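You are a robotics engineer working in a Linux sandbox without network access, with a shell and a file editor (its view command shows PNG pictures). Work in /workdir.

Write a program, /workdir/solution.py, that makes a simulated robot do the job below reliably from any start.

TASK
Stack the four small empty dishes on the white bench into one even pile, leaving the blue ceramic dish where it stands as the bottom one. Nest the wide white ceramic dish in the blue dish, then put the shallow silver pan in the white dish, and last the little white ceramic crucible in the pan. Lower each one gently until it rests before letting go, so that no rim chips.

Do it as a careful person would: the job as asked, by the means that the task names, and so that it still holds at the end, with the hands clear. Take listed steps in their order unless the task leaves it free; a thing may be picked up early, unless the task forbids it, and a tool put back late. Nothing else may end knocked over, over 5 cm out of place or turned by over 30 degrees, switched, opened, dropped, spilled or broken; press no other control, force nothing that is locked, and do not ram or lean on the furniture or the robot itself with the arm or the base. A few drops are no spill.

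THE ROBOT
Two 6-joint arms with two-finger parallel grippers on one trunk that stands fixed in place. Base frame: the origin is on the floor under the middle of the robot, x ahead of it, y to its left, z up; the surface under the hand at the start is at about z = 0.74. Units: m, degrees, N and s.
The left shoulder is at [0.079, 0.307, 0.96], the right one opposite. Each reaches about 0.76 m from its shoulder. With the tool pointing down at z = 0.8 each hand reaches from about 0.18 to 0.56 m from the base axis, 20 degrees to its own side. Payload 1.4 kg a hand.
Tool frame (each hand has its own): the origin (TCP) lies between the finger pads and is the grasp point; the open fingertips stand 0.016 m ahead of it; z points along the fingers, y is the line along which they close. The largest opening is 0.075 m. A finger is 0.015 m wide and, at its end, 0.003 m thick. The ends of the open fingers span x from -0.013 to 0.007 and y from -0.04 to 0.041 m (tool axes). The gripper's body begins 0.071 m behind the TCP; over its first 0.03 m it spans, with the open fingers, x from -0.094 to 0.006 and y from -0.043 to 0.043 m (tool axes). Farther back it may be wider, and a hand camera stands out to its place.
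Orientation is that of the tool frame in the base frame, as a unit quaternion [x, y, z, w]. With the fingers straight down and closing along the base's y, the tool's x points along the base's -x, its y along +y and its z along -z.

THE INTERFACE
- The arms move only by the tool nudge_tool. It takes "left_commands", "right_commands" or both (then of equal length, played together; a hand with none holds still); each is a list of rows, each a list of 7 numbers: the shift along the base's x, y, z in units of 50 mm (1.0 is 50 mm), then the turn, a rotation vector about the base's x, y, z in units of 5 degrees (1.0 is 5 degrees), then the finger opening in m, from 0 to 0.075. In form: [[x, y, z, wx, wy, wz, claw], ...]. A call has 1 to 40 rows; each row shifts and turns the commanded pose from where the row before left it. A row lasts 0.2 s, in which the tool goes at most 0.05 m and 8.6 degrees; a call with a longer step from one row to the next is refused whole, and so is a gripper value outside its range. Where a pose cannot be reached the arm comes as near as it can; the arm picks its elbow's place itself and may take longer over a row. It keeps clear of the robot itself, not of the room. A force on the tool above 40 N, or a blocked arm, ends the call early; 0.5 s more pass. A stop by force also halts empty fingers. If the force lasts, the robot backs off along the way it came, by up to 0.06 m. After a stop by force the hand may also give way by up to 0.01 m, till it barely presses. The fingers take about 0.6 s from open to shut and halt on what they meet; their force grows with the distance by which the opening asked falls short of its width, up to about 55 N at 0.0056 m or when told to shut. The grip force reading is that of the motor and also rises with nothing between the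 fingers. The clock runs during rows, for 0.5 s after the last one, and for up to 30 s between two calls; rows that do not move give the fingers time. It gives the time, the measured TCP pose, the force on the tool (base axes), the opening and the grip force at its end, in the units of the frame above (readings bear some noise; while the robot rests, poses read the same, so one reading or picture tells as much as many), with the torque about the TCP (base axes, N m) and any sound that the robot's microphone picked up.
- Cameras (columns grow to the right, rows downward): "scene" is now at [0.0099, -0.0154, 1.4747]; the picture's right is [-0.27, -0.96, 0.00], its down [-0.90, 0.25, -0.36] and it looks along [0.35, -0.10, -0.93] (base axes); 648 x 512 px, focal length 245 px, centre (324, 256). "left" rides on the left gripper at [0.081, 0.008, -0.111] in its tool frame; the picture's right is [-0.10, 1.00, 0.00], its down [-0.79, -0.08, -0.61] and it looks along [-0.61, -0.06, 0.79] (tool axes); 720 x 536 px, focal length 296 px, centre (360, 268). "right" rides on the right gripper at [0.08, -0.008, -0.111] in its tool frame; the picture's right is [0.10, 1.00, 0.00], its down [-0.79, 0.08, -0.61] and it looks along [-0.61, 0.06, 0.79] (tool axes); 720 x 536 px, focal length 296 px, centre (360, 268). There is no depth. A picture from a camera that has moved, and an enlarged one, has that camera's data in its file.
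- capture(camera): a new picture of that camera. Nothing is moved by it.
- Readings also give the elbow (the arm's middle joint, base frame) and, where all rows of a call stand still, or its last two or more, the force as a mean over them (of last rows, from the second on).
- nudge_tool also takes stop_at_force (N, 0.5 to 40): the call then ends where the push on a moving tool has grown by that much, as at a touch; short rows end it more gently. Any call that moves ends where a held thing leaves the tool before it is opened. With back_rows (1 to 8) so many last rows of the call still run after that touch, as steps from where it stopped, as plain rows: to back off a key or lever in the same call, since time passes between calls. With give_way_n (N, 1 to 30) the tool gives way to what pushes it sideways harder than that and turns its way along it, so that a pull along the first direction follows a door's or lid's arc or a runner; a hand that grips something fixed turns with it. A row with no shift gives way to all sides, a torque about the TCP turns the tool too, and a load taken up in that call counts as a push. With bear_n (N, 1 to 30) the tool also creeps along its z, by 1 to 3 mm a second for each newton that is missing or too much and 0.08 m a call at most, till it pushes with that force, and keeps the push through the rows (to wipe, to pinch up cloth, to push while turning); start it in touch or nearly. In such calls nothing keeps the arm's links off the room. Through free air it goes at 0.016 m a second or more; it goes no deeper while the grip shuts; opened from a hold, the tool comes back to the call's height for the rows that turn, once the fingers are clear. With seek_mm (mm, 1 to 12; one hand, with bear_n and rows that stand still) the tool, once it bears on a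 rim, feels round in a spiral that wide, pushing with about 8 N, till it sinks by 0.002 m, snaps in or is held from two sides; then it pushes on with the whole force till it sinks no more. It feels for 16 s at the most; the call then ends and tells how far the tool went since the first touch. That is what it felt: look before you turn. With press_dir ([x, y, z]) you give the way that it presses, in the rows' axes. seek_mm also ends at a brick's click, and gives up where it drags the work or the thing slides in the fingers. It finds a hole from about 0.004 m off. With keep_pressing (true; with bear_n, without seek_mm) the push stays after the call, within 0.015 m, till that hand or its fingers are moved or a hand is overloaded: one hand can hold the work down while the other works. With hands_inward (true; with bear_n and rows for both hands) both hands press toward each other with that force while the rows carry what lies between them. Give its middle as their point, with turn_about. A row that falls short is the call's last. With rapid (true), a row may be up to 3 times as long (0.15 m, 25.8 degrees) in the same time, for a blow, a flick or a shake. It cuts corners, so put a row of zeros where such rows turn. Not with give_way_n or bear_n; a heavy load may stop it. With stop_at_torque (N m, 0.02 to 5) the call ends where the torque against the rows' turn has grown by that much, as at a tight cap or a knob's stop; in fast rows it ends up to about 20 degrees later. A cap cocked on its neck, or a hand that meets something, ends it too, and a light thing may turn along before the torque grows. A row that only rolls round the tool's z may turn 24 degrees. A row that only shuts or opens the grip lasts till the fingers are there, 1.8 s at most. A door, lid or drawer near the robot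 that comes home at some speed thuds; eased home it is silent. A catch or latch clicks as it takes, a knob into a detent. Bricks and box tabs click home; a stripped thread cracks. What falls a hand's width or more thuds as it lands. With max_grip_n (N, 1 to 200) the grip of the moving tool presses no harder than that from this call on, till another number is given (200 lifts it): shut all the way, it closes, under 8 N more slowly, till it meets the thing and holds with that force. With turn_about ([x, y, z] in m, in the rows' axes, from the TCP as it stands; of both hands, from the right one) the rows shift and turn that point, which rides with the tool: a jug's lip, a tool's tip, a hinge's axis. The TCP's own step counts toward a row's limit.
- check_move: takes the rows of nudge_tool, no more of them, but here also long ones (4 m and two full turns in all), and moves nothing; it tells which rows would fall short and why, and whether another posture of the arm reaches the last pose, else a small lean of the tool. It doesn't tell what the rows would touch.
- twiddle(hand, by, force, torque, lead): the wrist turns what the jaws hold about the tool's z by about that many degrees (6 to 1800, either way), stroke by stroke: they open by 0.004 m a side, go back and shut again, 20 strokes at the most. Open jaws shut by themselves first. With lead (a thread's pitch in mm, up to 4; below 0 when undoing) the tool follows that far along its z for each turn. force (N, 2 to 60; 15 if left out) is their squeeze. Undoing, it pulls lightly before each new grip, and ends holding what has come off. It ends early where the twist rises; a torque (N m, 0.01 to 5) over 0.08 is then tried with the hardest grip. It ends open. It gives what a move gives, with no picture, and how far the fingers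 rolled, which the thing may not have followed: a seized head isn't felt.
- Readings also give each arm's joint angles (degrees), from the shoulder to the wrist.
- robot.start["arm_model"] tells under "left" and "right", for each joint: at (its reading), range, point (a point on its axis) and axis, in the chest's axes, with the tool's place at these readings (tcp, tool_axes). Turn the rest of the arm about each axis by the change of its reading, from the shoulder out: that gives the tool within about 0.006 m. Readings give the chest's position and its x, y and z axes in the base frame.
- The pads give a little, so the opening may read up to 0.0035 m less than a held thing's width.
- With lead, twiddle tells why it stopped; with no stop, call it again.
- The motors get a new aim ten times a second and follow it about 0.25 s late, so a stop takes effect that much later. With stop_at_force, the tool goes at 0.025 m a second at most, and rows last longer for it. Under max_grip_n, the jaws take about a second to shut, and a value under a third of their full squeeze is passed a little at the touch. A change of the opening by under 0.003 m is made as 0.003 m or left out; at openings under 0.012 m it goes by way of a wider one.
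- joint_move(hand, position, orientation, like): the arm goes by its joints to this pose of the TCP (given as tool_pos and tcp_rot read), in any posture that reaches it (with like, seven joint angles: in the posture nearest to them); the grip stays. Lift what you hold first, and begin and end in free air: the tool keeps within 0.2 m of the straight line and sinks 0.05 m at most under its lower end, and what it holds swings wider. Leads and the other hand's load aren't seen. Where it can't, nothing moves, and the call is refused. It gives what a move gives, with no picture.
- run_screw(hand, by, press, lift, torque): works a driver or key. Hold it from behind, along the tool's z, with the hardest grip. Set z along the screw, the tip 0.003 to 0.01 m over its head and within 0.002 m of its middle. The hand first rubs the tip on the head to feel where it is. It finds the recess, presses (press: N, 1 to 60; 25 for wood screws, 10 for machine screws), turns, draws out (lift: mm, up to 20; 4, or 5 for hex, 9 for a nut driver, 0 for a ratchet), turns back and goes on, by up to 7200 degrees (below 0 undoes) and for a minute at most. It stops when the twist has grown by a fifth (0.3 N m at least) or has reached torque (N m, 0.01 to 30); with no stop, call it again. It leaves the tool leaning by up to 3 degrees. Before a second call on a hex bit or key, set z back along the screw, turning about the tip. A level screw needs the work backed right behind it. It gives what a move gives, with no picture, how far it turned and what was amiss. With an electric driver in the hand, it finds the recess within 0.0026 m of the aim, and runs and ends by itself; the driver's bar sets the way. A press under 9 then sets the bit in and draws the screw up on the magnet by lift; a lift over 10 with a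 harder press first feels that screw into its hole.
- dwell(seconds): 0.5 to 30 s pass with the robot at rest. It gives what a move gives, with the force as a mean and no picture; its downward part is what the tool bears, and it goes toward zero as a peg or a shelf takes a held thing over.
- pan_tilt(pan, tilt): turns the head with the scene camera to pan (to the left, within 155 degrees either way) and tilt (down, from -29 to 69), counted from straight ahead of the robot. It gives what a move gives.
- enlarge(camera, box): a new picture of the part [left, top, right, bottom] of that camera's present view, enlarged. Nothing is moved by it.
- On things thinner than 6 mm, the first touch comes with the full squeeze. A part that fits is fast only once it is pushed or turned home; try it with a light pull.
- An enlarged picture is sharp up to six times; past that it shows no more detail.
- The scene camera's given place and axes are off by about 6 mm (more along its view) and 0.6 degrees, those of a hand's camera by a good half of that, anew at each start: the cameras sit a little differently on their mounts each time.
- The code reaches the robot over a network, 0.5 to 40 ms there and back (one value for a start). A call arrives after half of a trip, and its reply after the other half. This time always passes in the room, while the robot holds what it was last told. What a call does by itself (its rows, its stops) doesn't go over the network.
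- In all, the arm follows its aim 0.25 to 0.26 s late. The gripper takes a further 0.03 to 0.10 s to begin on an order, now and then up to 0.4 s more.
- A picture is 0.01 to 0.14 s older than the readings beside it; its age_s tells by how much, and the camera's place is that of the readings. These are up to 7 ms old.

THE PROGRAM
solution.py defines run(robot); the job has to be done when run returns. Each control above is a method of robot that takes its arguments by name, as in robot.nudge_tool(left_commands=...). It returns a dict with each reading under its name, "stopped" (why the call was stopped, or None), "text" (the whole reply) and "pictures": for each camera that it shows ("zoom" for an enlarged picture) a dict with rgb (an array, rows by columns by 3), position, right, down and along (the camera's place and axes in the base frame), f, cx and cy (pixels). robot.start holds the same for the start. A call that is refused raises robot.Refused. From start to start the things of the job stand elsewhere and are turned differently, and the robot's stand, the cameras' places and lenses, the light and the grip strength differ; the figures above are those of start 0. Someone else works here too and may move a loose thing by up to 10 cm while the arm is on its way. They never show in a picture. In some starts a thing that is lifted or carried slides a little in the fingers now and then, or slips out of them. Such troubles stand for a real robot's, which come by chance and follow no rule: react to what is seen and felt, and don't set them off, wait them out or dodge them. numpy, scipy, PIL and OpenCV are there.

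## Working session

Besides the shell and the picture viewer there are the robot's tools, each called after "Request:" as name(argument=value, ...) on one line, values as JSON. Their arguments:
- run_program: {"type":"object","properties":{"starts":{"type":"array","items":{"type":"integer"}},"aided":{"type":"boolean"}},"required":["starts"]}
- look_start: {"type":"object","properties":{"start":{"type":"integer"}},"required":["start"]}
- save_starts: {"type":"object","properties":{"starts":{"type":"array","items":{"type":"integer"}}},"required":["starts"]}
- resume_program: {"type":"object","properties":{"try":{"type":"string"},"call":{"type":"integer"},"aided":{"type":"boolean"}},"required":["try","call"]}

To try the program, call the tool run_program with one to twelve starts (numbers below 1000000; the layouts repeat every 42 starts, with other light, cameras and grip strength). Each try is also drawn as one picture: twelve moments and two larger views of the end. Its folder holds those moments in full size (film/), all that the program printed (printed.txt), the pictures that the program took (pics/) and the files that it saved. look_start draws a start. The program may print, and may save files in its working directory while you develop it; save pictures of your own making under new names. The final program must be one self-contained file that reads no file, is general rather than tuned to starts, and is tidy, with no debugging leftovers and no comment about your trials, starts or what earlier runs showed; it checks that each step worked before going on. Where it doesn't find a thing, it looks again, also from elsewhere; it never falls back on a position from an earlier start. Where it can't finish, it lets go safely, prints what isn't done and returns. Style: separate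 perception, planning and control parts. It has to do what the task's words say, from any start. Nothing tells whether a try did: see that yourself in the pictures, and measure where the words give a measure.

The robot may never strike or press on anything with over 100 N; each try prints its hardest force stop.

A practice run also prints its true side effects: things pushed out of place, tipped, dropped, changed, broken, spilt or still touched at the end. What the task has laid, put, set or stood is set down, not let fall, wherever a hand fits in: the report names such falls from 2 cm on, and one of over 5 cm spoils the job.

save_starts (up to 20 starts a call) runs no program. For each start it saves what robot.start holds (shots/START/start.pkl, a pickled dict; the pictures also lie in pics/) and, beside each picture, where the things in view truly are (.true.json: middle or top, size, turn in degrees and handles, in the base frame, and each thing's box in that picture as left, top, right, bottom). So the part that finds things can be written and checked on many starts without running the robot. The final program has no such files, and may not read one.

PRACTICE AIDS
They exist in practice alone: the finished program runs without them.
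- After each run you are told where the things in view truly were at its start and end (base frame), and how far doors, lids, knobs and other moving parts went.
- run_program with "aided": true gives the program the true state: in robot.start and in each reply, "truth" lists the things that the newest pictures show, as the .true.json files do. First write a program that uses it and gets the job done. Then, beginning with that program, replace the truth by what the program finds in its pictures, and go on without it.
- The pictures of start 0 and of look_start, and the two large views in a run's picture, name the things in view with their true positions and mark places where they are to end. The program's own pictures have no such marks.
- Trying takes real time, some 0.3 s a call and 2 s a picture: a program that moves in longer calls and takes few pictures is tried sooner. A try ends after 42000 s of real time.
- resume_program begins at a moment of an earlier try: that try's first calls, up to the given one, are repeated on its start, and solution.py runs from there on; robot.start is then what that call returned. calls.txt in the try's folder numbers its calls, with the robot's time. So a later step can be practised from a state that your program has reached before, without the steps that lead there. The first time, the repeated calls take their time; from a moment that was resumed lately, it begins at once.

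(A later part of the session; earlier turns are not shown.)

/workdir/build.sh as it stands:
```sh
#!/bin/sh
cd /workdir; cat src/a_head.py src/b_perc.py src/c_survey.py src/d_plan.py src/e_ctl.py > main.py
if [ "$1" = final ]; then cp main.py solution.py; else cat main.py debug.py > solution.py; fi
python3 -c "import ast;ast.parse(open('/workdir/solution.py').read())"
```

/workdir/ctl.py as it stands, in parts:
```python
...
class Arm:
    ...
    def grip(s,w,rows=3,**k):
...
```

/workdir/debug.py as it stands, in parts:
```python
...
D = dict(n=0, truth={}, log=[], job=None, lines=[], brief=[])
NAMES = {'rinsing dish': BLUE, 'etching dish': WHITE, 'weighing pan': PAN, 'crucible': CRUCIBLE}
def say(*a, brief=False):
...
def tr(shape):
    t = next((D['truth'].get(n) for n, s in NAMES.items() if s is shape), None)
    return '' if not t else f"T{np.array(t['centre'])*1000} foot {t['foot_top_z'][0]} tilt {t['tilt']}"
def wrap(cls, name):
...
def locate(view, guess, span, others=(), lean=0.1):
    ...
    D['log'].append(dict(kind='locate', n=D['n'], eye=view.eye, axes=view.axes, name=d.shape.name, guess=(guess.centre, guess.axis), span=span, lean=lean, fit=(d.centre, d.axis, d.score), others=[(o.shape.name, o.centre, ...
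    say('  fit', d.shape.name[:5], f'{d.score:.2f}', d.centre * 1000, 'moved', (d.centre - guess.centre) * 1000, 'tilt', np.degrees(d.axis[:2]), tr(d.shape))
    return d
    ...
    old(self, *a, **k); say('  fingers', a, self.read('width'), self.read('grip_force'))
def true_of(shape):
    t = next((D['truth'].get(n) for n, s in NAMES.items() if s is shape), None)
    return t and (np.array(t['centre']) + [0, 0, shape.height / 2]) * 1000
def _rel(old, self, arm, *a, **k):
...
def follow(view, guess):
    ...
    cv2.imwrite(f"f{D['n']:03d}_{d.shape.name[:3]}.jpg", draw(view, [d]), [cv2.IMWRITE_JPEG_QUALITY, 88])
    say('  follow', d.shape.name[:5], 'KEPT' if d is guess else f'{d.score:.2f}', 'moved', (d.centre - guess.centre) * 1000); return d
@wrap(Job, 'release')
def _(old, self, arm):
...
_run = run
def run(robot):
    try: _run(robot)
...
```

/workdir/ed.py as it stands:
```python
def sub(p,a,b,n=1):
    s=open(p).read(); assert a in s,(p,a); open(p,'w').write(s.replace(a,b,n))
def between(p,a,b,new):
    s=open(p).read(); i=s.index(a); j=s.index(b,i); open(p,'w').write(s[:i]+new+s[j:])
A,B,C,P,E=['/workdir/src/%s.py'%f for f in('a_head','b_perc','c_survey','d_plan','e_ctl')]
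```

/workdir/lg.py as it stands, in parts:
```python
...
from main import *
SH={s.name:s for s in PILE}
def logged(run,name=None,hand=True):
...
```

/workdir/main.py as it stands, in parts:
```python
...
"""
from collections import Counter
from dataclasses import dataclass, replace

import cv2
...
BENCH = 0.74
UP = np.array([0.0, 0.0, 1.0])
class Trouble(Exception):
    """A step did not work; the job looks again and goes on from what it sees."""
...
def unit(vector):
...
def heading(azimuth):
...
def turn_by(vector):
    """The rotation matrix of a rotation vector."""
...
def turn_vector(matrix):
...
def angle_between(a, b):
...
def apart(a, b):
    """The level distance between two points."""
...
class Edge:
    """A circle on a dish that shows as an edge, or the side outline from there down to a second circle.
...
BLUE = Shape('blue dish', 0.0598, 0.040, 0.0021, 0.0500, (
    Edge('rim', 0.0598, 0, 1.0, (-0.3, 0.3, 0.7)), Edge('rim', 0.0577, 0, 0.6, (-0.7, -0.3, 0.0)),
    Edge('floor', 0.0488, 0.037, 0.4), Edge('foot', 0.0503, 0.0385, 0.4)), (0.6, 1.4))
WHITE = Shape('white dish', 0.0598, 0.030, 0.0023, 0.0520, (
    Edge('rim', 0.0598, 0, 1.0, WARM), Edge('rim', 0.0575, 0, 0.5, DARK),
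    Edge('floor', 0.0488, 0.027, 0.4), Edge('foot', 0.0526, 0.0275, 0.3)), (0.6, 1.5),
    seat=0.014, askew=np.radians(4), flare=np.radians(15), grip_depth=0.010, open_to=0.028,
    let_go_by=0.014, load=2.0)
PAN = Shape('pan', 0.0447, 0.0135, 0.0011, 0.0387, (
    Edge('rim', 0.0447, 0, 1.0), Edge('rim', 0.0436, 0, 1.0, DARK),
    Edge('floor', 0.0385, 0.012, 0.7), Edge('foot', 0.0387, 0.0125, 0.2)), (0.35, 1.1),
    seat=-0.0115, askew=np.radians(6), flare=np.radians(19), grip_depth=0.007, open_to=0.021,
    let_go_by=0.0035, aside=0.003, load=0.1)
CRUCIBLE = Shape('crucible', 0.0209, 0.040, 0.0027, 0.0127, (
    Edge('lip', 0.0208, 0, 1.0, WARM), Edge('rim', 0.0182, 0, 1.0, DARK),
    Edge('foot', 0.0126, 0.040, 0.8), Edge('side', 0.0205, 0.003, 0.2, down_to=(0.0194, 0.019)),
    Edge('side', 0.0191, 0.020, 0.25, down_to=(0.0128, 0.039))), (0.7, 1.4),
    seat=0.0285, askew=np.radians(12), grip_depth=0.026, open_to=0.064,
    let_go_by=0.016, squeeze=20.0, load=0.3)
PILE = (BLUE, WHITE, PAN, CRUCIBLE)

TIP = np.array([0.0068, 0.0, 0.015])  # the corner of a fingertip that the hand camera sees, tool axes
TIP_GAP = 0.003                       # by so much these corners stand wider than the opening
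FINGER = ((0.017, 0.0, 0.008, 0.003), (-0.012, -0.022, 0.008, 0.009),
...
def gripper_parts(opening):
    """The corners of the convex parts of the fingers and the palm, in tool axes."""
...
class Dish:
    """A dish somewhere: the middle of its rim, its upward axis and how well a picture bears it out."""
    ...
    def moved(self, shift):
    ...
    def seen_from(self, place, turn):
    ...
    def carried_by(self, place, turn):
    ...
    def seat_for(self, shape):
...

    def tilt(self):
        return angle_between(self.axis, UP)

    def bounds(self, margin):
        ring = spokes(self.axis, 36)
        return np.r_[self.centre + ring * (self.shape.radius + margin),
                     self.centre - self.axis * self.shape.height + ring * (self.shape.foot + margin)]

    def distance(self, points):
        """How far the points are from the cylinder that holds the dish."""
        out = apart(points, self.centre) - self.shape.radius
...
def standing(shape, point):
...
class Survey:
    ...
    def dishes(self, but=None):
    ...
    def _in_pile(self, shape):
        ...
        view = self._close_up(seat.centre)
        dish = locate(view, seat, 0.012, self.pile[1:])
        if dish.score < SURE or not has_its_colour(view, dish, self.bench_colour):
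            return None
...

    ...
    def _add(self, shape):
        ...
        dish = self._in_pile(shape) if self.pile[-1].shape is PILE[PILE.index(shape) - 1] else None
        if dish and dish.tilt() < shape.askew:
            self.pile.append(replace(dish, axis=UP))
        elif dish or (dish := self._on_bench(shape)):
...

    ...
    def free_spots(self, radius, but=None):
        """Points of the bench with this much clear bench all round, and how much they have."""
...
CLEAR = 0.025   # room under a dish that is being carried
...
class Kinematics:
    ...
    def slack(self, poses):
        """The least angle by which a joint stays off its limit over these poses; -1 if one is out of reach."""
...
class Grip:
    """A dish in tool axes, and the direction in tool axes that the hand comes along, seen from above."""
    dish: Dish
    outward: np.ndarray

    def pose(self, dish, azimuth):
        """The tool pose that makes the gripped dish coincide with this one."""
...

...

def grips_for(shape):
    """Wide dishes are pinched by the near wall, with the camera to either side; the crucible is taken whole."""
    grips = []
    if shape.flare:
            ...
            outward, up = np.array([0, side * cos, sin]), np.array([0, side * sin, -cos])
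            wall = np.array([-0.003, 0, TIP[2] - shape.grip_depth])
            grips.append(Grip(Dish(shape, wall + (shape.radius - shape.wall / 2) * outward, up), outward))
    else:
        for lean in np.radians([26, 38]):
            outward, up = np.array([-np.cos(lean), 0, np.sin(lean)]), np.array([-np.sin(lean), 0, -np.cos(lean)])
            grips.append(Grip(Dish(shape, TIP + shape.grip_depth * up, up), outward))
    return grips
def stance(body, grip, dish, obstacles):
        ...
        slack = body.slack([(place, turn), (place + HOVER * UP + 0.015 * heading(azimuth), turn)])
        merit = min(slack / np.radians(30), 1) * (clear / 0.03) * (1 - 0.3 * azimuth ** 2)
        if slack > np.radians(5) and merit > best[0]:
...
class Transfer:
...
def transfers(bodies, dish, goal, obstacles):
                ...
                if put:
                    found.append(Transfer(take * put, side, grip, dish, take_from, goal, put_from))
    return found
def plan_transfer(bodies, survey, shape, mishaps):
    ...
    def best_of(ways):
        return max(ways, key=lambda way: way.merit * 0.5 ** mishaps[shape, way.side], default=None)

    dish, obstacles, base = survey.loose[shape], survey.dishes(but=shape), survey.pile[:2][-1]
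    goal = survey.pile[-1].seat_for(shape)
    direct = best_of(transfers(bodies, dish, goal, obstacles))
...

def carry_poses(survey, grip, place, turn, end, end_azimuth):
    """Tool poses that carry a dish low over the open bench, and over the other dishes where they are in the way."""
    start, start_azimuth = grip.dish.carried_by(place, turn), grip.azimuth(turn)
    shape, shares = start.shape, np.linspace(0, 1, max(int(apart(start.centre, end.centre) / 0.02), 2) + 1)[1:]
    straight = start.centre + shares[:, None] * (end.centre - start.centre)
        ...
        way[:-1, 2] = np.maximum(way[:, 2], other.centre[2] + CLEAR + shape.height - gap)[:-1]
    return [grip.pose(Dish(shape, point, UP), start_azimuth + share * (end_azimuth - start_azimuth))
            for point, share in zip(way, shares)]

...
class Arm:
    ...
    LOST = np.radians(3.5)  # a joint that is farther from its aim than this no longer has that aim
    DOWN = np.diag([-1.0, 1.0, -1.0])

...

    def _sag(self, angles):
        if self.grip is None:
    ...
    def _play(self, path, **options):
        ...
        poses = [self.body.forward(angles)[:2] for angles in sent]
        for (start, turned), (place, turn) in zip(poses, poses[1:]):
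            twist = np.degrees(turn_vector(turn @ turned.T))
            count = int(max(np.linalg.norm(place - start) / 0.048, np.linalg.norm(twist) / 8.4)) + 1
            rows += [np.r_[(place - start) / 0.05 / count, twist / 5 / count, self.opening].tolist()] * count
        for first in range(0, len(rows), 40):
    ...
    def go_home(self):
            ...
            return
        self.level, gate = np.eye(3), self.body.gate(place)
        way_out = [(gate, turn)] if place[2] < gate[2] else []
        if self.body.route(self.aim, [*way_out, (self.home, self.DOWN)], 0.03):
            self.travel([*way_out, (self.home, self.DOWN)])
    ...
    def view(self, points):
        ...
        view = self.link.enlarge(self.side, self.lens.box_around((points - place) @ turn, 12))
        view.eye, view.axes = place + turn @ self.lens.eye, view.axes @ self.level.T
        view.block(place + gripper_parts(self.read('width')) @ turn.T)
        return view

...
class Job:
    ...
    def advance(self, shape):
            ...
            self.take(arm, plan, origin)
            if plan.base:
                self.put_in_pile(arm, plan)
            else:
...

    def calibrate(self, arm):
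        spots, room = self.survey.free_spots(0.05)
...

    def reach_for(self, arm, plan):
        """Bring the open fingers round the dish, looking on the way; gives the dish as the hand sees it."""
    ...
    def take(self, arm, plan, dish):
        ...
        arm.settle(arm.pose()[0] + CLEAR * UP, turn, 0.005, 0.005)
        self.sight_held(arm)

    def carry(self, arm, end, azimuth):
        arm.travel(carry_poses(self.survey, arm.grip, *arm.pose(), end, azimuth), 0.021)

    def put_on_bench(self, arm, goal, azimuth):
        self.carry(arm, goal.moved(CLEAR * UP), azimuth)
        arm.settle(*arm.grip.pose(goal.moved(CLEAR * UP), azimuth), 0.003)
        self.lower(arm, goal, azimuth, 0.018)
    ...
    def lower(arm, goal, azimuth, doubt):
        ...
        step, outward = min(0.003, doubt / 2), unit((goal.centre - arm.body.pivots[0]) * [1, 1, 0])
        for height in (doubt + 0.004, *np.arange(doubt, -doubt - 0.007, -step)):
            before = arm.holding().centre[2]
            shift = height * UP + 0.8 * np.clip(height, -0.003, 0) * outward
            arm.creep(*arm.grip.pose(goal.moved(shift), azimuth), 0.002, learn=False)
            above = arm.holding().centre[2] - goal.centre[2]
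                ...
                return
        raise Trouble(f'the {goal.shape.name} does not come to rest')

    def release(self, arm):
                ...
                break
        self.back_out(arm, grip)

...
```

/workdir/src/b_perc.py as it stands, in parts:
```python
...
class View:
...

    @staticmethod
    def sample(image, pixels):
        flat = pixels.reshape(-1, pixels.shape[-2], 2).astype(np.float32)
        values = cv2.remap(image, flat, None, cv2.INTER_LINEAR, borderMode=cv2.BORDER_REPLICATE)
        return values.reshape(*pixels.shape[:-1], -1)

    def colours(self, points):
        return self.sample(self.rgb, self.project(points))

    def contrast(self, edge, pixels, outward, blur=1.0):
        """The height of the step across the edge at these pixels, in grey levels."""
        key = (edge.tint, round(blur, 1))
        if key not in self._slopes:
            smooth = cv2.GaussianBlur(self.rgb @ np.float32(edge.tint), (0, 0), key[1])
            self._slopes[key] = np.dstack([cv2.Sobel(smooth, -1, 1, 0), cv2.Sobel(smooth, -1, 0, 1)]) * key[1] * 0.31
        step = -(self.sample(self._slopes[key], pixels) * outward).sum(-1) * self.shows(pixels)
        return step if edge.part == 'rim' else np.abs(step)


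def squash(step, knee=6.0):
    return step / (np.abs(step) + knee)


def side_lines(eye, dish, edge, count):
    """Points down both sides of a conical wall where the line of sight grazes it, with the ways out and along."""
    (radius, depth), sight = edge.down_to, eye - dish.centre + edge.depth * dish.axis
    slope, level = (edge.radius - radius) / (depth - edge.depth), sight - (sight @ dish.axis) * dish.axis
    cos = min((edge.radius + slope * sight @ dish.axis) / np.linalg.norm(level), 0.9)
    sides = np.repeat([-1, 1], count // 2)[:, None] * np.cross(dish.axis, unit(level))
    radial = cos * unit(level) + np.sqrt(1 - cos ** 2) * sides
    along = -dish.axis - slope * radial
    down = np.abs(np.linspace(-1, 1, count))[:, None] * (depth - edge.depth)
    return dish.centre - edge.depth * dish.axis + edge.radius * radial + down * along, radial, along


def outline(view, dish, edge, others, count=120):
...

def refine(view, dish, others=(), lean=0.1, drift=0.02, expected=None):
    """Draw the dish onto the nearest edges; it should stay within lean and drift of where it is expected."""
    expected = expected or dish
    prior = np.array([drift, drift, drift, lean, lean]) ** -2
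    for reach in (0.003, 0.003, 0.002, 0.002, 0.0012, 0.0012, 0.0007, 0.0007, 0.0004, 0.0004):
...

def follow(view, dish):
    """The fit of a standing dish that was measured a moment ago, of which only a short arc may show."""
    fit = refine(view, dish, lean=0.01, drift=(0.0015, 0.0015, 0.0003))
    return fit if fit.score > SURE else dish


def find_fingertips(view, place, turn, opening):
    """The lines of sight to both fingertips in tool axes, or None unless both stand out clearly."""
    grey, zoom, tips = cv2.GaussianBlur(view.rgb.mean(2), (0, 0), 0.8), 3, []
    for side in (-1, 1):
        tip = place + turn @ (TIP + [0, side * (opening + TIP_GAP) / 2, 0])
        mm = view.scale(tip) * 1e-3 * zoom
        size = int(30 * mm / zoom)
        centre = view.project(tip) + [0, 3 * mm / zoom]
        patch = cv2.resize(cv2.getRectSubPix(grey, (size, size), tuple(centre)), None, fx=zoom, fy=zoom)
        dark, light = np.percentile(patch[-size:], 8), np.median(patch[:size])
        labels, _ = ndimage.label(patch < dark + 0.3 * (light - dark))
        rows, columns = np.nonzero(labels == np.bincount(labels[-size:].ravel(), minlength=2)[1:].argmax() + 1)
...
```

```bash
cd /workdir && python3 - <<'E'
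from ed import *
sub(A,'''PILE = (BLUE, WHITE, PAN, CRUCIBLE)
''','''PILE = (BLUE, WHITE, PAN, CRUCIBLE)
NEST = replace(WHITE, name='white dish in the blue one', height=BLUE.height + WHITE.seat, foot=BLUE.foot, edges=(
    *WHITE.edges[:2], Edge('foot', 0.0598, 0.014, 0.4), Edge('foot', 0.0503, 0.0525, 0.3)))
''')
sub(A,'''    def tilt(self):
        return angle_between(self.axis, UP)
''','''    def tilt(self):
        return angle_between(self.axis, UP)

    def sole(self):
        return self.centre - self.shape.height * self.axis

    def tipped(self, turn):
        """The dish turned about the middle of its sole."""
        return replace(self, centre=self.sole() + self.shape.height * turn @ self.axis, axis=turn @ self.axis)
''')
sub(A,"self.centre - self.axis * self.shape.height + ring","self.sole() + ring")
sub(A,'''TIP_GAP = 0.003 ''','''TIP_MID = np.array([-0.003, 0.0, 0.015])  # the middle of the fingertips
TIP_GAP = 0.003 ''')
sub(B,'''def refine(view, dish, others=(), lean=0.1, drift=0.02, expected=None):
    """Draw the dish onto the nearest edges; it should stay within lean and drift of where it is expected."""
    expected = expected or dish
''','''def refine(view, dish, others=(), lean=0.1, drift=0.02):
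    """Draw the dish onto the nearest edges; its axis and place are expected to be right within lean and drift."""
    expected = dish
''')
between(B,'def follow(view, dish):','def find_fingertips','''def follow(view, dish):
    """The fit of a standing dish that was measured a moment ago, of which only an arc may show."""
    fit = refine(view, dish, lean=0.01, drift=0.0015)
    near = locate(view, dish, 0.012, lean=0.02)
    fit = near if near.score > fit.score + 0.03 else fit
    if fit.score < SURE and (far := locate(view, dish, 0.035)).score > max(fit.score + 0.1, SURE):
        return far
    return fit


def recheck(view, dish, others=()):
    """A held dish as it was, unless the picture shows that it has slid in the fingers."""
    fit, score = locate(view, dish, 0.015, others, lean=0.2), agreement(view, dish, others)
    return fit if fit.score > score + 0.07 else replace(dish, score=score)


''')
sub(C,'''        dish = locate(view, seat, 0.012, self.pile[1:])
''','''        dish = locate(view, seat, 0.05 - 0.8 * min(shape.foot, 0.048), self.pile[1:], lean=0.05)
''')
sub(C,'''        if dish and dish.tilt() < shape.askew:
''','''        if dish and dish.tilt() < 1.5 * shape.askew and apart(dish.centre, self.pile[:2][-1].centre) < 0.012:
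''')
sub(C,"0.05 - 0.8 * min(shape.foot, 0.048)","0.012 if shape.flare else 0.024")
sub(P,'''    """A dish in tool axes, and the direction in tool axes that the hand comes along, seen from above."""
    dish: Dish
    outward: np.ndarray
''','''    """A dish in tool axes, and the direction in tool axes that the hand comes along, seen from above."""
    dish: Dish
    outward: np.ndarray
    merit: float = 1.0
''')
sub(P,'''    """Wide dishes are pinched by the near wall, with the camera to either side; the crucible is taken whole."""
''','''    """Wide dishes are pinched by the near wall, with the camera to either side.

    The crucible is taken whole; a hand that leans more reaches farther, but sees less of it.
    """
''')
sub(P,"np.array([-0.003, 0, TIP[2] - shape.grip_depth])","TIP_MID - [0, 0, shape.grip_depth]")
sub(P,"for lean in np.radians([26, 38]):","for lean, merit in zip(np.radians([18, 28, 38]), (1.0, 0.9, 0.6)):")
sub(P,"grip_depth * up, up), outward))","grip_depth * up, up), outward, merit))")
sub(P,"merit = min(slack / np.radians(30), 1) * (clear / 0.03) * (1 - 0.3 * azimuth ** 2)","merit = min(slack / np.radians(40), 1) ** 1.5 * (clear / 0.03) * (1 - 0.3 * azimuth ** 2)")
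sub(P,"Transfer(take * put, side","Transfer(grip.merit * take * put, side")
sub(P,"way.merit * 0.5 ** mishaps","way.merit * 0.8 ** mishaps")
sub(P,'''    dish, obstacles, base = survey.loose[shape], survey.dishes(but=shape), survey.pile[:2][-1]
''','''    dish, obstacles = survey.loose[shape], survey.dishes(but=shape)
    base = survey.pile[0] if shape is WHITE else replace(survey.pile[1], shape=NEST)
''')
sub(P,'''def carry_poses(survey, grip, place, turn, end, end_azimuth):
    """Tool poses that carry a dish low over the open bench, and over the other dishes where they are in the way."""
    start, start_azimuth = grip.dish.carried_by(place, turn), grip.azimuth(turn)
''','''def carry_way(survey, start, start_azimuth, end, end_azimuth):
    """A dish and its azimuth along a way low over the open bench, and over the other dishes where it meets them."""
''')
sub(P,'''    return [grip.pose(Dish(shape, point, UP), start_azimuth + share * (end_azimuth - start_azimuth))
''','''    return [(Dish(shape, point, UP), start_azimuth + share * (end_azimuth - start_azimuth))
''')

sub(E,'''    def _sag(self, angles):''','''    def pose_for(self, goal, azimuth):
        """The pose that puts the held dish at the goal, tipped toward the robot if the reach calls for it."""
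        for lean in np.radians([0, 3, 6, 10, 14]):
            pose = self.grip.pose(goal.tipped(turn_by(lean * np.cross(heading(azimuth), UP))), azimuth)
            if self.body.slack([pose]) > np.radians(12):
                break
        return pose

    def _sag(self, angles):''')
sub(E,'''        for (start, turned), (place, turn) in zip(poses, poses[1:]):
            twist = np.degrees(turn_vector(turn @ turned.T))
            count = int(max(np.linalg.norm(place - start) / 0.048, np.linalg.norm(twist) / 8.4)) + 1
''','''        for (start, turned), (place, turn), swing in zip(poses, poses[1:], np.abs(np.diff(sent, axis=0))):
            twist = np.degrees(turn_vector(turn @ turned.T))
            count = int(max(np.linalg.norm(place - start) / 0.048, np.linalg.norm(twist) / 8.4,
                            swing[:3].max() / self.SWING)) + 1
''')
sub(E,'''    DOWN = np.diag''','''    SWING = np.radians(4)   # the most that a big joint turns in a row; faster links run on through their play
    DOWN = np.diag''')
sub(E,'''        view.eye, view.axes = place + turn @ self.lens.eye, view.axes @ self.level.T
        view.block(place + gripper_parts(self.read('width')) @ turn.T)
''','''        view.eye, view.axes = place + turn @ self.lens.eye, self.lens.axes @ turn.T
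        recess = 0.007 if self.grip and not self.grip.dish.shape.flare else 0.0  # a rim shows in front of the pads
        view.block(place + gripper_parts(self.read('width') + recess) @ turn.T)
''')
between(E,'''    @staticmethod
    def sight_held''','    def reach_for','''    @staticmethod
    def sight_held(arm, around=(), others=(), anew=False):
        """Measure how the dish sits in the fingers; gives the picture, which also shows the points around."""
        place, turn = arm.pose()
        view = arm.view(np.array([*arm.holding().bounds(0.015), place, *around]))
        held = locate(view, arm.holding(), 0.015, lean=0.2) if anew else recheck(view, arm.holding(), others)
        if held.score < LIKELY:
            raise Trouble(f'the {held.shape.name} is not in the fingers')
        arm.grip = replace(arm.grip, dish=held.seen_from(place, turn))
        view.block([held.bounds(0)])
        return view

    def find_base(self, arm, guess):
        base = locate(self.sight_held(arm, guess.bounds(0.035), anew=True), guess, 0.035)
        if base.score < SURE:
            raise Trouble('the pile is not where it was')
        return arm.level_by(base)

    def follow_base(self, arm, base):
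        base = follow(self.sight_held(arm, base.bounds(0.012), [base.moved(0.002 * UP)]), base)
        if base.score < LIKELY:
            raise Trouble('the pile is lost from sight')
        return arm.level_by(base)

    @staticmethod
    def sight_pan(arm, base):
        """Measure the pile and the pan that lies in it."""
        view = arm.view(np.r_[base.bounds(0.012), [arm.pose()[0]]])
        base = follow(view, base)
        pan = locate(view, base.seat_for(PAN), 0.012, [base], lean=0.05)
        if min(base.score, pan.score) < LIKELY:
            raise Trouble('the pan does not show in the pile')
        return base, pan

''')
sub(E,'''        self.sight_held(arm)

    def carry(self, arm, end, azimuth):
        arm.travel(carry_poses(self.survey, arm.grip, *arm.pose(), end, azimuth), 0.021)
''','''        self.sight_held(arm, anew=True)

    def carry(self, arm, end, azimuth):
        way = carry_way(self.survey, arm.holding(), arm.grip.azimuth(arm.pose()[1]), end, azimuth)
        arm.travel([arm.pose_for(*stage) for stage in way], 0.021)
''')
s=open(E).read()
s=s.replace("arm.settle(*arm.grip.pose(","arm.settle(*arm.pose_for(").replace("arm.creep(*arm.grip.pose(","arm.creep(*arm.pose_for(")
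open(E,'w').write(s)
between(E,"        arm.settle(*arm.pose_for(over_base(shape.height + 0.02), azimuth), 0.004)","    @staticmethod\n    def lower",'''        for height, within in ((shape.height + 0.02, 0.005), (shape.height + 0.008, 0.002), (depth + 0.013, 0.002)):
            for _ in range(3):
                arm.settle(*arm.pose_for(over_base(height), azimuth), 0.6 * within, 0.005, height < shape.height)
                base = self.follow_base(arm, base)
                held = arm.holding()
                if apart(held.sole(), over_base(height).sole()) < within and held.tilt() < shape.askew / 2:
                    break
        allowance = np.zeros(3)
        for tolerance in np.array([0.0028, 0.0035, 0.0045, 0.007]) + shape.aside / 2:
            self.lower(arm, over_base(depth).moved(allowance), azimuth, 0.003)
            base = self.follow_base(arm, base)
            miss = arm.holding().sole() - over_base(depth).sole()
            if np.hypot(*miss[:2]) < tolerance and miss[2] < 0.0028 + tolerance / 4 and arm.holding().tilt() < shape.askew:
                self.release(arm)
                return base
            allowance = np.clip(allowance - 0.5 * miss * [1, 1, 0], -0.004, 0.004)
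            arm.shift(0.008 * UP)
            arm.settle(*arm.pose_for(over_base(depth + 0.013).moved(allowance), azimuth), may_touch=True)
            base = self.follow_base(arm, base)
        raise Trouble(f'the {shape.name} does not sit evenly')

    def centre_pan(self, arm, base):
        """Slide the pan to the middle with the fingertips; the outer finger had no room to set it down there."""
        turn = arm.pose()[1]
        base, pan = self.sight_pan(arm, base)
        if apart(base.centre, pan.centre) < 0.003:
            return
        way = unit((base.centre - pan.centre) * [1, 1, 0])
        for height in (0.008, -0.005):
            arm.settle(pan.centre + 0.026 * way + height * UP - turn @ TIP_MID, turn, 0.002, 0.006, height < 0)
            base, pan = self.sight_pan(arm, base)
        for _ in range(6):
            miss, tips = base.centre - pan.centre, arm.pose()[0] + turn @ TIP_MID
            if miss @ way < 0.0015:
                break
            arm.shift(np.r_[miss[:2], pan.centre[2] - 0.005 - tips[2]], 0.002)
            base, pan = self.sight_pan(arm, base)
        arm.shift(0.02 * UP - 0.012 * way)
        arm.travel([(arm.pose()[0] + 0.04 * UP, turn)])

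''')
between(E,"        for height in (doubt + 0.004, *np.arange","        raise Trouble(f'the {goal.shape.name} does not come to rest')",'''        stalls = 0
        for height in (doubt + 0.004, *np.arange(doubt, -doubt - 0.008, -step)):
            before = arm.holding().sole()[2]
            shift = height * UP + 0.8 * np.clip(height, -0.003, 0) * outward
            arm.creep(*arm.pose_for(goal.moved(shift), azimuth), 0.002, learn=False)
            above = arm.holding().sole()[2] - goal.sole()[2]
            stalls = stalls + 1 if before - arm.holding().sole()[2] < step / 2 else 0
            expected = above < 0.002 and doubt < 0.005
            if stalls >= (1 if expected else 2) and above - height > (0.002 if expected else 0.004):
                return
''')
between(E,"        self.back_out(arm, grip)","def run(robot):",'''        self.back_out(arm)

    @staticmethod
    def back_out(arm):
        """Draw the fingers back along their length."""
        arm.shift(-0.035 * arm.pose()[1][:, 2], 0.004)

    def give_up(self, arm, plan, origin):
        """Free the hand: what it still holds is set down where it came from, else on a free spot, else right below."""
        shape, spots = origin.shape, self.survey.free_spots(origin.shape.radius + 0.02, but=origin.shape)[0]
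        spots = [standing(shape, spot) for spot in spots[np.argsort(apart(spots, origin.centre - [0.1, 0, 0]))[:1]]]
        on_bench = apart(plan.dish.centre, self.survey.pile[0].centre) > BLUE.radius
        for goal in ([origin] * on_bench + spots + [None]):
            if arm.grip is None or arm.read('width') < 0.0008:
                arm.grip = None
                return self.back_out(arm)
            with suppress(Trouble):
                if goal is None:
                    return self.put_below(arm)
                arm.shift(0.015 * UP)
                return self.put_on_bench(arm, goal, plan.take_from)
        self.release(arm)

    def put_below(self, arm):
        held = arm.holding()
        doubt = (held.sole()[2] - BENCH + 0.02) / 2
        self.lower(arm, held.moved(-doubt * UP), arm.grip.azimuth(arm.pose()[1]), doubt)
        self.release(arm)


''')
between(E,"            if plan.base:\n                self.put_in_pile","    def calibrate(self, arm):",'''            if plan.base is None:
                return self.put_on_bench(arm, plan.goal, plan.put_from)
            base = self.put_in_pile(arm, plan)
            if shape is PAN:
                self.centre_pan(arm, base)
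        except Trouble:
            self.mishaps[shape, plan.side] += 1
            self.give_up(arm, plan, origin)
            raise

''')
sub(E,'''        self.level, gate = np.eye(3), self.body.gate(place)
        way_out = [(gate, turn)] if place[2] < gate[2] else []
''','''        self.level, gate = np.eye(3), self.body.gate(place)
        way_out = [(place + 0.035 * unit(UP + gate - place), turn), (gate, turn)] if place[2] < gate[2] else []
''')
sub(A,"from collections import Counter\n","from collections import Counter\nfrom contextlib import suppress\n")
sub('/workdir/debug.py',"'KEPT' if d is guess else f'{d.score:.2f}'","f'{d.score:.2f}'")
sub('/workdir/debug.py',"    t = next((D['truth'].get(n) for n, s in NAMES.items() if s is shape), None)\n    return ''","    shape = WHITE if shape is NEST else shape\n    t = next((D['truth'].get(n) for n, s in NAMES.items() if s is shape), None)\n    return ''")
sub('/workdir/debug.py',"def true_of(shape):\n","def true_of(shape):\n    shape = WHITE if shape is NEST else shape\n")
sub('/workdir/debug.py',"@wrap(Job, 'release')",'''_sp = Job.sight_pan
def sight_pan(arm, base):
    b, p = _sp(arm, base); T = true_of(PAN) - true_of(WHITE) if D['truth'] else None
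    say('  panlook', f'{b.score:.2f} {p.score:.2f}', 'rel', (p.centre - b.centre) * 1000, 'true', T, 'tips', (arm.pose()[0] + arm.pose()[1] @ TIP_MID - p.centre) * 1000); return b, p
Job.sight_pan = staticmethod(sight_pan)
@wrap(Job, 'release')''')
sub('/workdir/lg.py',"SH={s.name:s for s in PILE}","SH={s.name:s for s in (*PILE,NEST)}")
E
grep -n "^def\|^class" debug.py | head -5; ./build.sh; sed -n 1,40p t8.py
```

```text
8:def say(*a, brief=False):
12:def print(*a): say(*a, brief=True)
13:def draw(view, dishes):
22:def tr(shape):
26:def wrap(cls, name):
# offline plan check over all layouts
exec(open('main.py').read())
import pickle,json,time,sys
np.set_printoptions(precision=0,suppress=True,linewidth=200)
N={'rinsing dish':BLUE,'etching dish':WHITE,'weighing pan':PAN,'crucible':CRUCIBLE}
class S(Survey):
    def __init__(s,T,edge): s.pile=[standing(BLUE,T['rinsing dish'])]; s.loose={N[n]:standing(N[n],T[n]) for n in list(N)[1:]}; s.grid=bench_grid(s.STEP); s.edge=edge
    def room_at(s,p): return np.maximum(np.minimum(p[...,0]-s.edge,s.edge+.24-p[...,0]),0)
for k in range(18,42):
    d=pickle.load(open(f'shots/{k}/start.pkl','rb')); T={}
    for c in ['scene','left','right']:
        for t in json.load(open(f'shots/{k}/pics/000_{c}.true.json'))['things']: T[t['name']]=t['centre']
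    B={h:Kinematics(d['arm_model'][h],np.array(d['chest position'])) for h in('left','right')}
    lx=T['crosshead'][0]-.05 if 'crosshead' in T else T.get('lower grip lever',[.692])[0]
    s=S(T,lx-.28); line=f'{k:2d} '; t0=time.time()
    while len(s.pile)<4:
        sh=PILE[len(s.pile)]
        try: p=plan_transfer(B,s,sh,Counter())
        except Trouble as e: line+=str(e); break
        b=B[p.side]; home=np.array([.2,.45 if p.side=='left' else -.45,1]); q=b.solve(home,Arm.DOWN,b.rest)
        P,R=p.grip.pose(p.dish,p.take_from); end=p.goal.moved(UP*.05-.05*heading(p.put_from)); P2,R2=p.grip.pose(p.goal,p.put_from)
        r=b.route(q,[(b.gate(P),R),(P+HOVER*UP,R),(P,R),*carry_poses(s,p.grip,p.dish.moved(CLEAR*UP),p.take_from,end,p.put_from),(P2,R2),(P2+.07*UP,R2),(b.gate(P2),R2),(home,Arm.DOWN)],.03)
        line+=f"{sh.name[:3]} {p.side[0]} {p.merit:.2f} {np.degrees(np.arcsin(p.grip.dish.axis[:2])).sum():+3.0f} {np.degrees(p.take_from):+3.0f}{np.degrees(p.put_from):+4.0f}{'' if r else ' NOROUTE'} | "
        if p.base is None: s.loose[sh]=p.goal; line+=f'via {p.goal.centre[:2]*1000} '
        else: s.pile.append(p.goal); del s.loose[sh]
    print(line,f'{time.time()-t0:.0f}s',flush=True)
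```

```bash
cd /workdir && python3 - <<'E'
from ed import *
sub('t8.py',"*carry_poses(s,p.grip,p.dish.moved(CLEAR*UP),p.take_from,end,p.put_from)","*[p.grip.pose(*w) for w in carry_way(s,p.dish.moved(CLEAR*UP),p.take_from,end,p.put_from)]")
sub('t8.py',"range(18,42)","range(int(sys.argv[1]),int(sys.argv[2]))")
E
(OMP_NUM_THREADS=1 python3 t8.py 0 21 > v/p1.txt & OMP_NUM_THREADS=1 python3 t8.py 21 42 > v/p2.txt; wait); cat v/p1.txt v/p2.txt
```

```text
 0 whi r 0.95 -15 +24  +0 | pan r 0.90 +19 +24 +24 | cru l 1.00 -18  +0  +0 | via [380.  -8.] cru r 1.00 -18  +0  +0 |  2s
 1 whi l 0.31 +15  +0 -36 | pan r 0.98 -19  +0 +12 | cru l 0.31 -38 +24 -36 |  1s
 2 whi l 0.50 +15 -12 -36 | pan r 0.99 -19 -12  +0 | cru l 0.59 -38  +0 -12 |  1s
 3 whi r 0.26 -15 +48 +24 | pan r 0.78 -19  +0 +24 | cru l 0.90 -28  +0  +0 | via [476.  16.] cru r 0.60 -38  +0  +0 |  2s
 4 whi r 0.99 -15 +12  +0 | pan r 0.95 +19  +0 +24 | cru r 0.59 -38 +12  +0 |  1s
 5 whi l 0.56 +15 -12 -36 | pan r 0.99 -19 -12  +0 | cru l 0.59 -38  +0 -12 |  1s
 6 whi r 0.98 -15 +12  +0 | pan r 0.84 +19 +36 +24 | cru l 1.00 -18  +0  +0 | via [380.  -8.] cru r 1.00 -18  +0  +0 |  2s
 7 whi r 0.71 -15 +24  +0 | pan r 0.95 -19 -24  +0 | cru l 0.90 -28  +0  +0 | via [428.  -8.] cru r 0.90 -28  +0  +0 |  2s
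 8 whi r 0.90 -15 +12 -12 | pan r 0.99 +19  +0 +12 | cru r 0.79 -28 +36  +0 |  1s
 9 whi l 0.29 +15 -12 -48 | pan r 0.99 -19 -12  +0 | cru l 0.39 -38  +0 -36 |  1s
10 whi r 0.99 -15 +12  +0 | pan r 0.99 +19  +0 +12 | cru r 0.70 -28 +36  +0 |  1s
11 whi l 0.47 +15 -12 -48 | pan r 0.87 +19 +12 +36 | cru l 0.57 -38  +0 -24 |  1s
12 whi r 0.95 -15 +24  +0 | pan r 0.95 +19  +0 +12 | cru l 0.96 -18  +0 -12 | via [428.  -8.] cru r 0.99 -18 +12  +0 |  2s
13 whi r 0.97 -15 +12 -12 | pan r 0.99 +19  +0 +12 | cru l 0.90 -28  +0  +0 | via [428.  -8.] cru r 0.90 -28  +0  +0 |  2s
14 whi l 0.82 +15  +0 -24 | pan r 0.69 -19  +0 +24 | cru l 0.78 -28  +0 -24 |  1s
15 whi r 1.00 -15  +0  +0 | pan r 0.99 +19  +0 +12 | cru r 0.60 -38  +0  +0 |  1s
16 whi r 0.99 -15  +0 -12 | pan r 0.99 +19  +0 +12 | cru r 0.89 -28 +12  +0 |  1s
17 whi l 0.95 +15  +0 -24 | pan r 0.79 -19 +12 +24 | cru l 0.90 -28  +0  +0 |  1s
18 whi l 0.61 -15 -24 -36 | pan r 0.99 -19  +0 +12 | cru l 0.60 -38  +0  +0 |  1s
19 whi l 0.90 +15  +0 -24 | pan r 0.81 -19  +0 +24 | cru l 0.89 -28  +0 -12 |  1s
20 whi r 0.95 -15 +12 -12 | pan r 0.99 +19  +0 +12 | cru r 0.85 -28 +24  +0 |  1s
21 whi r 0.95 -15 +24  +0 | pan r 0.99 -19 -12  +0 | cru l 0.23 -38  +0 -48 |  1s
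22 whi r 0.73 -15 +24 -36 | pan r 0.87 +19  +0 +36 | cru l 1.00 -18  +0  +0 | via [380.  -8.] cru r 1.00 -18  +0  +0 |  2s
23 whi r 0.75 -15 +24  +0 | pan r 0.95 +19  +0 +24 | cru r 0.90 -28  +0  +0 |  1s
24 whi r 0.86 -15  +0 -12 | pan r 0.99 +19  +0 +12 | cru l 0.90 -28  +0  +0 | via [476.  -8.] cru r 0.90 -28  +0  +0 |  2s
25 whi r 0.25 +15 +24 +24 | pan r 0.99 -19 -12  +0 | cru l 0.90 -28  +0  +0 | via [476.  -8.] cru r 0.80 -28  +0 +12 |  2s
26 whi l 0.83 +15  +0 -24 | pan r 0.95 -19  +0 +24 | cru l 0.84 -28 -12 -24 |  1s
27 whi r 0.13 +15 +24 +24 | pan r 0.73 -19  +0 +24 | cru l 0.90 -28  +0  +0 | via [476.  -8.] cru r 0.60 -38  +0  +0 |  2s
28 whi r 0.95 -15 +24  +0 | pan r 0.93 +19 +12 +24 | cru l 0.96 -18  +0 -12 | via [428.  -8.] cru r 0.93 -18 +12 +12 |  2s
29 whi l 0.57 +15 +12 -24 | pan l 0.59 +19 -24 -24 | cru l 0.60 -38  +0  +0 |  1s
30 whi r 0.99 -15  +0 -12 | pan r 0.99 +19  +0 +12 | cru r 0.90 -28  +0  +0 |  1s
31 whi r 0.51 +15 +36 +12 | pan r 0.93 +19 -24 +12 | cru r 0.90 -28  +0  +0 |  1s
32 whi r 0.99 -15 +12  +0 | pan r 0.95 +19  +0 +24 | cru r 0.53 -38 +36  +0 |  1s
33 whi l 0.78 +15 +12 -24 | pan r 0.60 -19  +0 +36 | cru l 0.80 -28  +0 -24 |  1s
34 whi l 0.95 +15 +24  +0 | pan r 0.32 +19 +24 +36 | cru l 0.94 -18  +0 -12 |  1s
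35 whi l 0.75 +15  +0 -36 | pan r 0.99 -19 -12  +0 | cru l 0.80 -28  +0 -24 |  1s
36 whi l 0.73 +15  +0 -24 | pan r 0.93 -19 -12 +24 | cru l 0.63 -28  +0 -24 |  1s
37 whi r 0.76 -15 +24  +0 | pan r 0.99 -19 -12  +0 | cru l 0.96 -18  +0 -12 | via [428.  -8.] cru r 0.90 -28  +0  +0 |  2s
38 whi r 0.99 -15 +12  +0 | pan r 0.99 -19 -12  +0 | cru l 0.90 -28  +0  +0 | via [428.  -8.] cru r 0.90 -28  +0  +0 |  2s
39 whi r 0.99 -15 +12  +0 | pan r 0.95 +19  +0 +24 | cru l 0.77 -28 -12  +0 | via [428.  -8.] cru r 0.99 -18 +12  +0 |  2s
40 whi r 0.97 -15 +12 -12 | pan r 0.99 +19  +0 +12 | cru r 0.25 -38 +48  +0 |  1s
41 whi r 0.98 -15 +12  +0 | pan r 0.95 +19  +0 +24 | cru l 0.90 -28  +0  +0 | via [428.  -8.] cru r 0.99 -18 +12  +0 |  2s<string>:722: RuntimeWarning: invalid value encountered in scalar power
<string>:722: RuntimeWarning: invalid value encountered in scalar power
```

```bash
cd /workdir && python3 - <<'E'
from ed import *
sub(P,'''        merit = min(slack / np.radians(40), 1) ** 1.5 *''','''        merit = np.clip(slack / np.radians(40), 0, 1) ** 1.5 *''')
E
./build.sh
```

```text
(no output)
```

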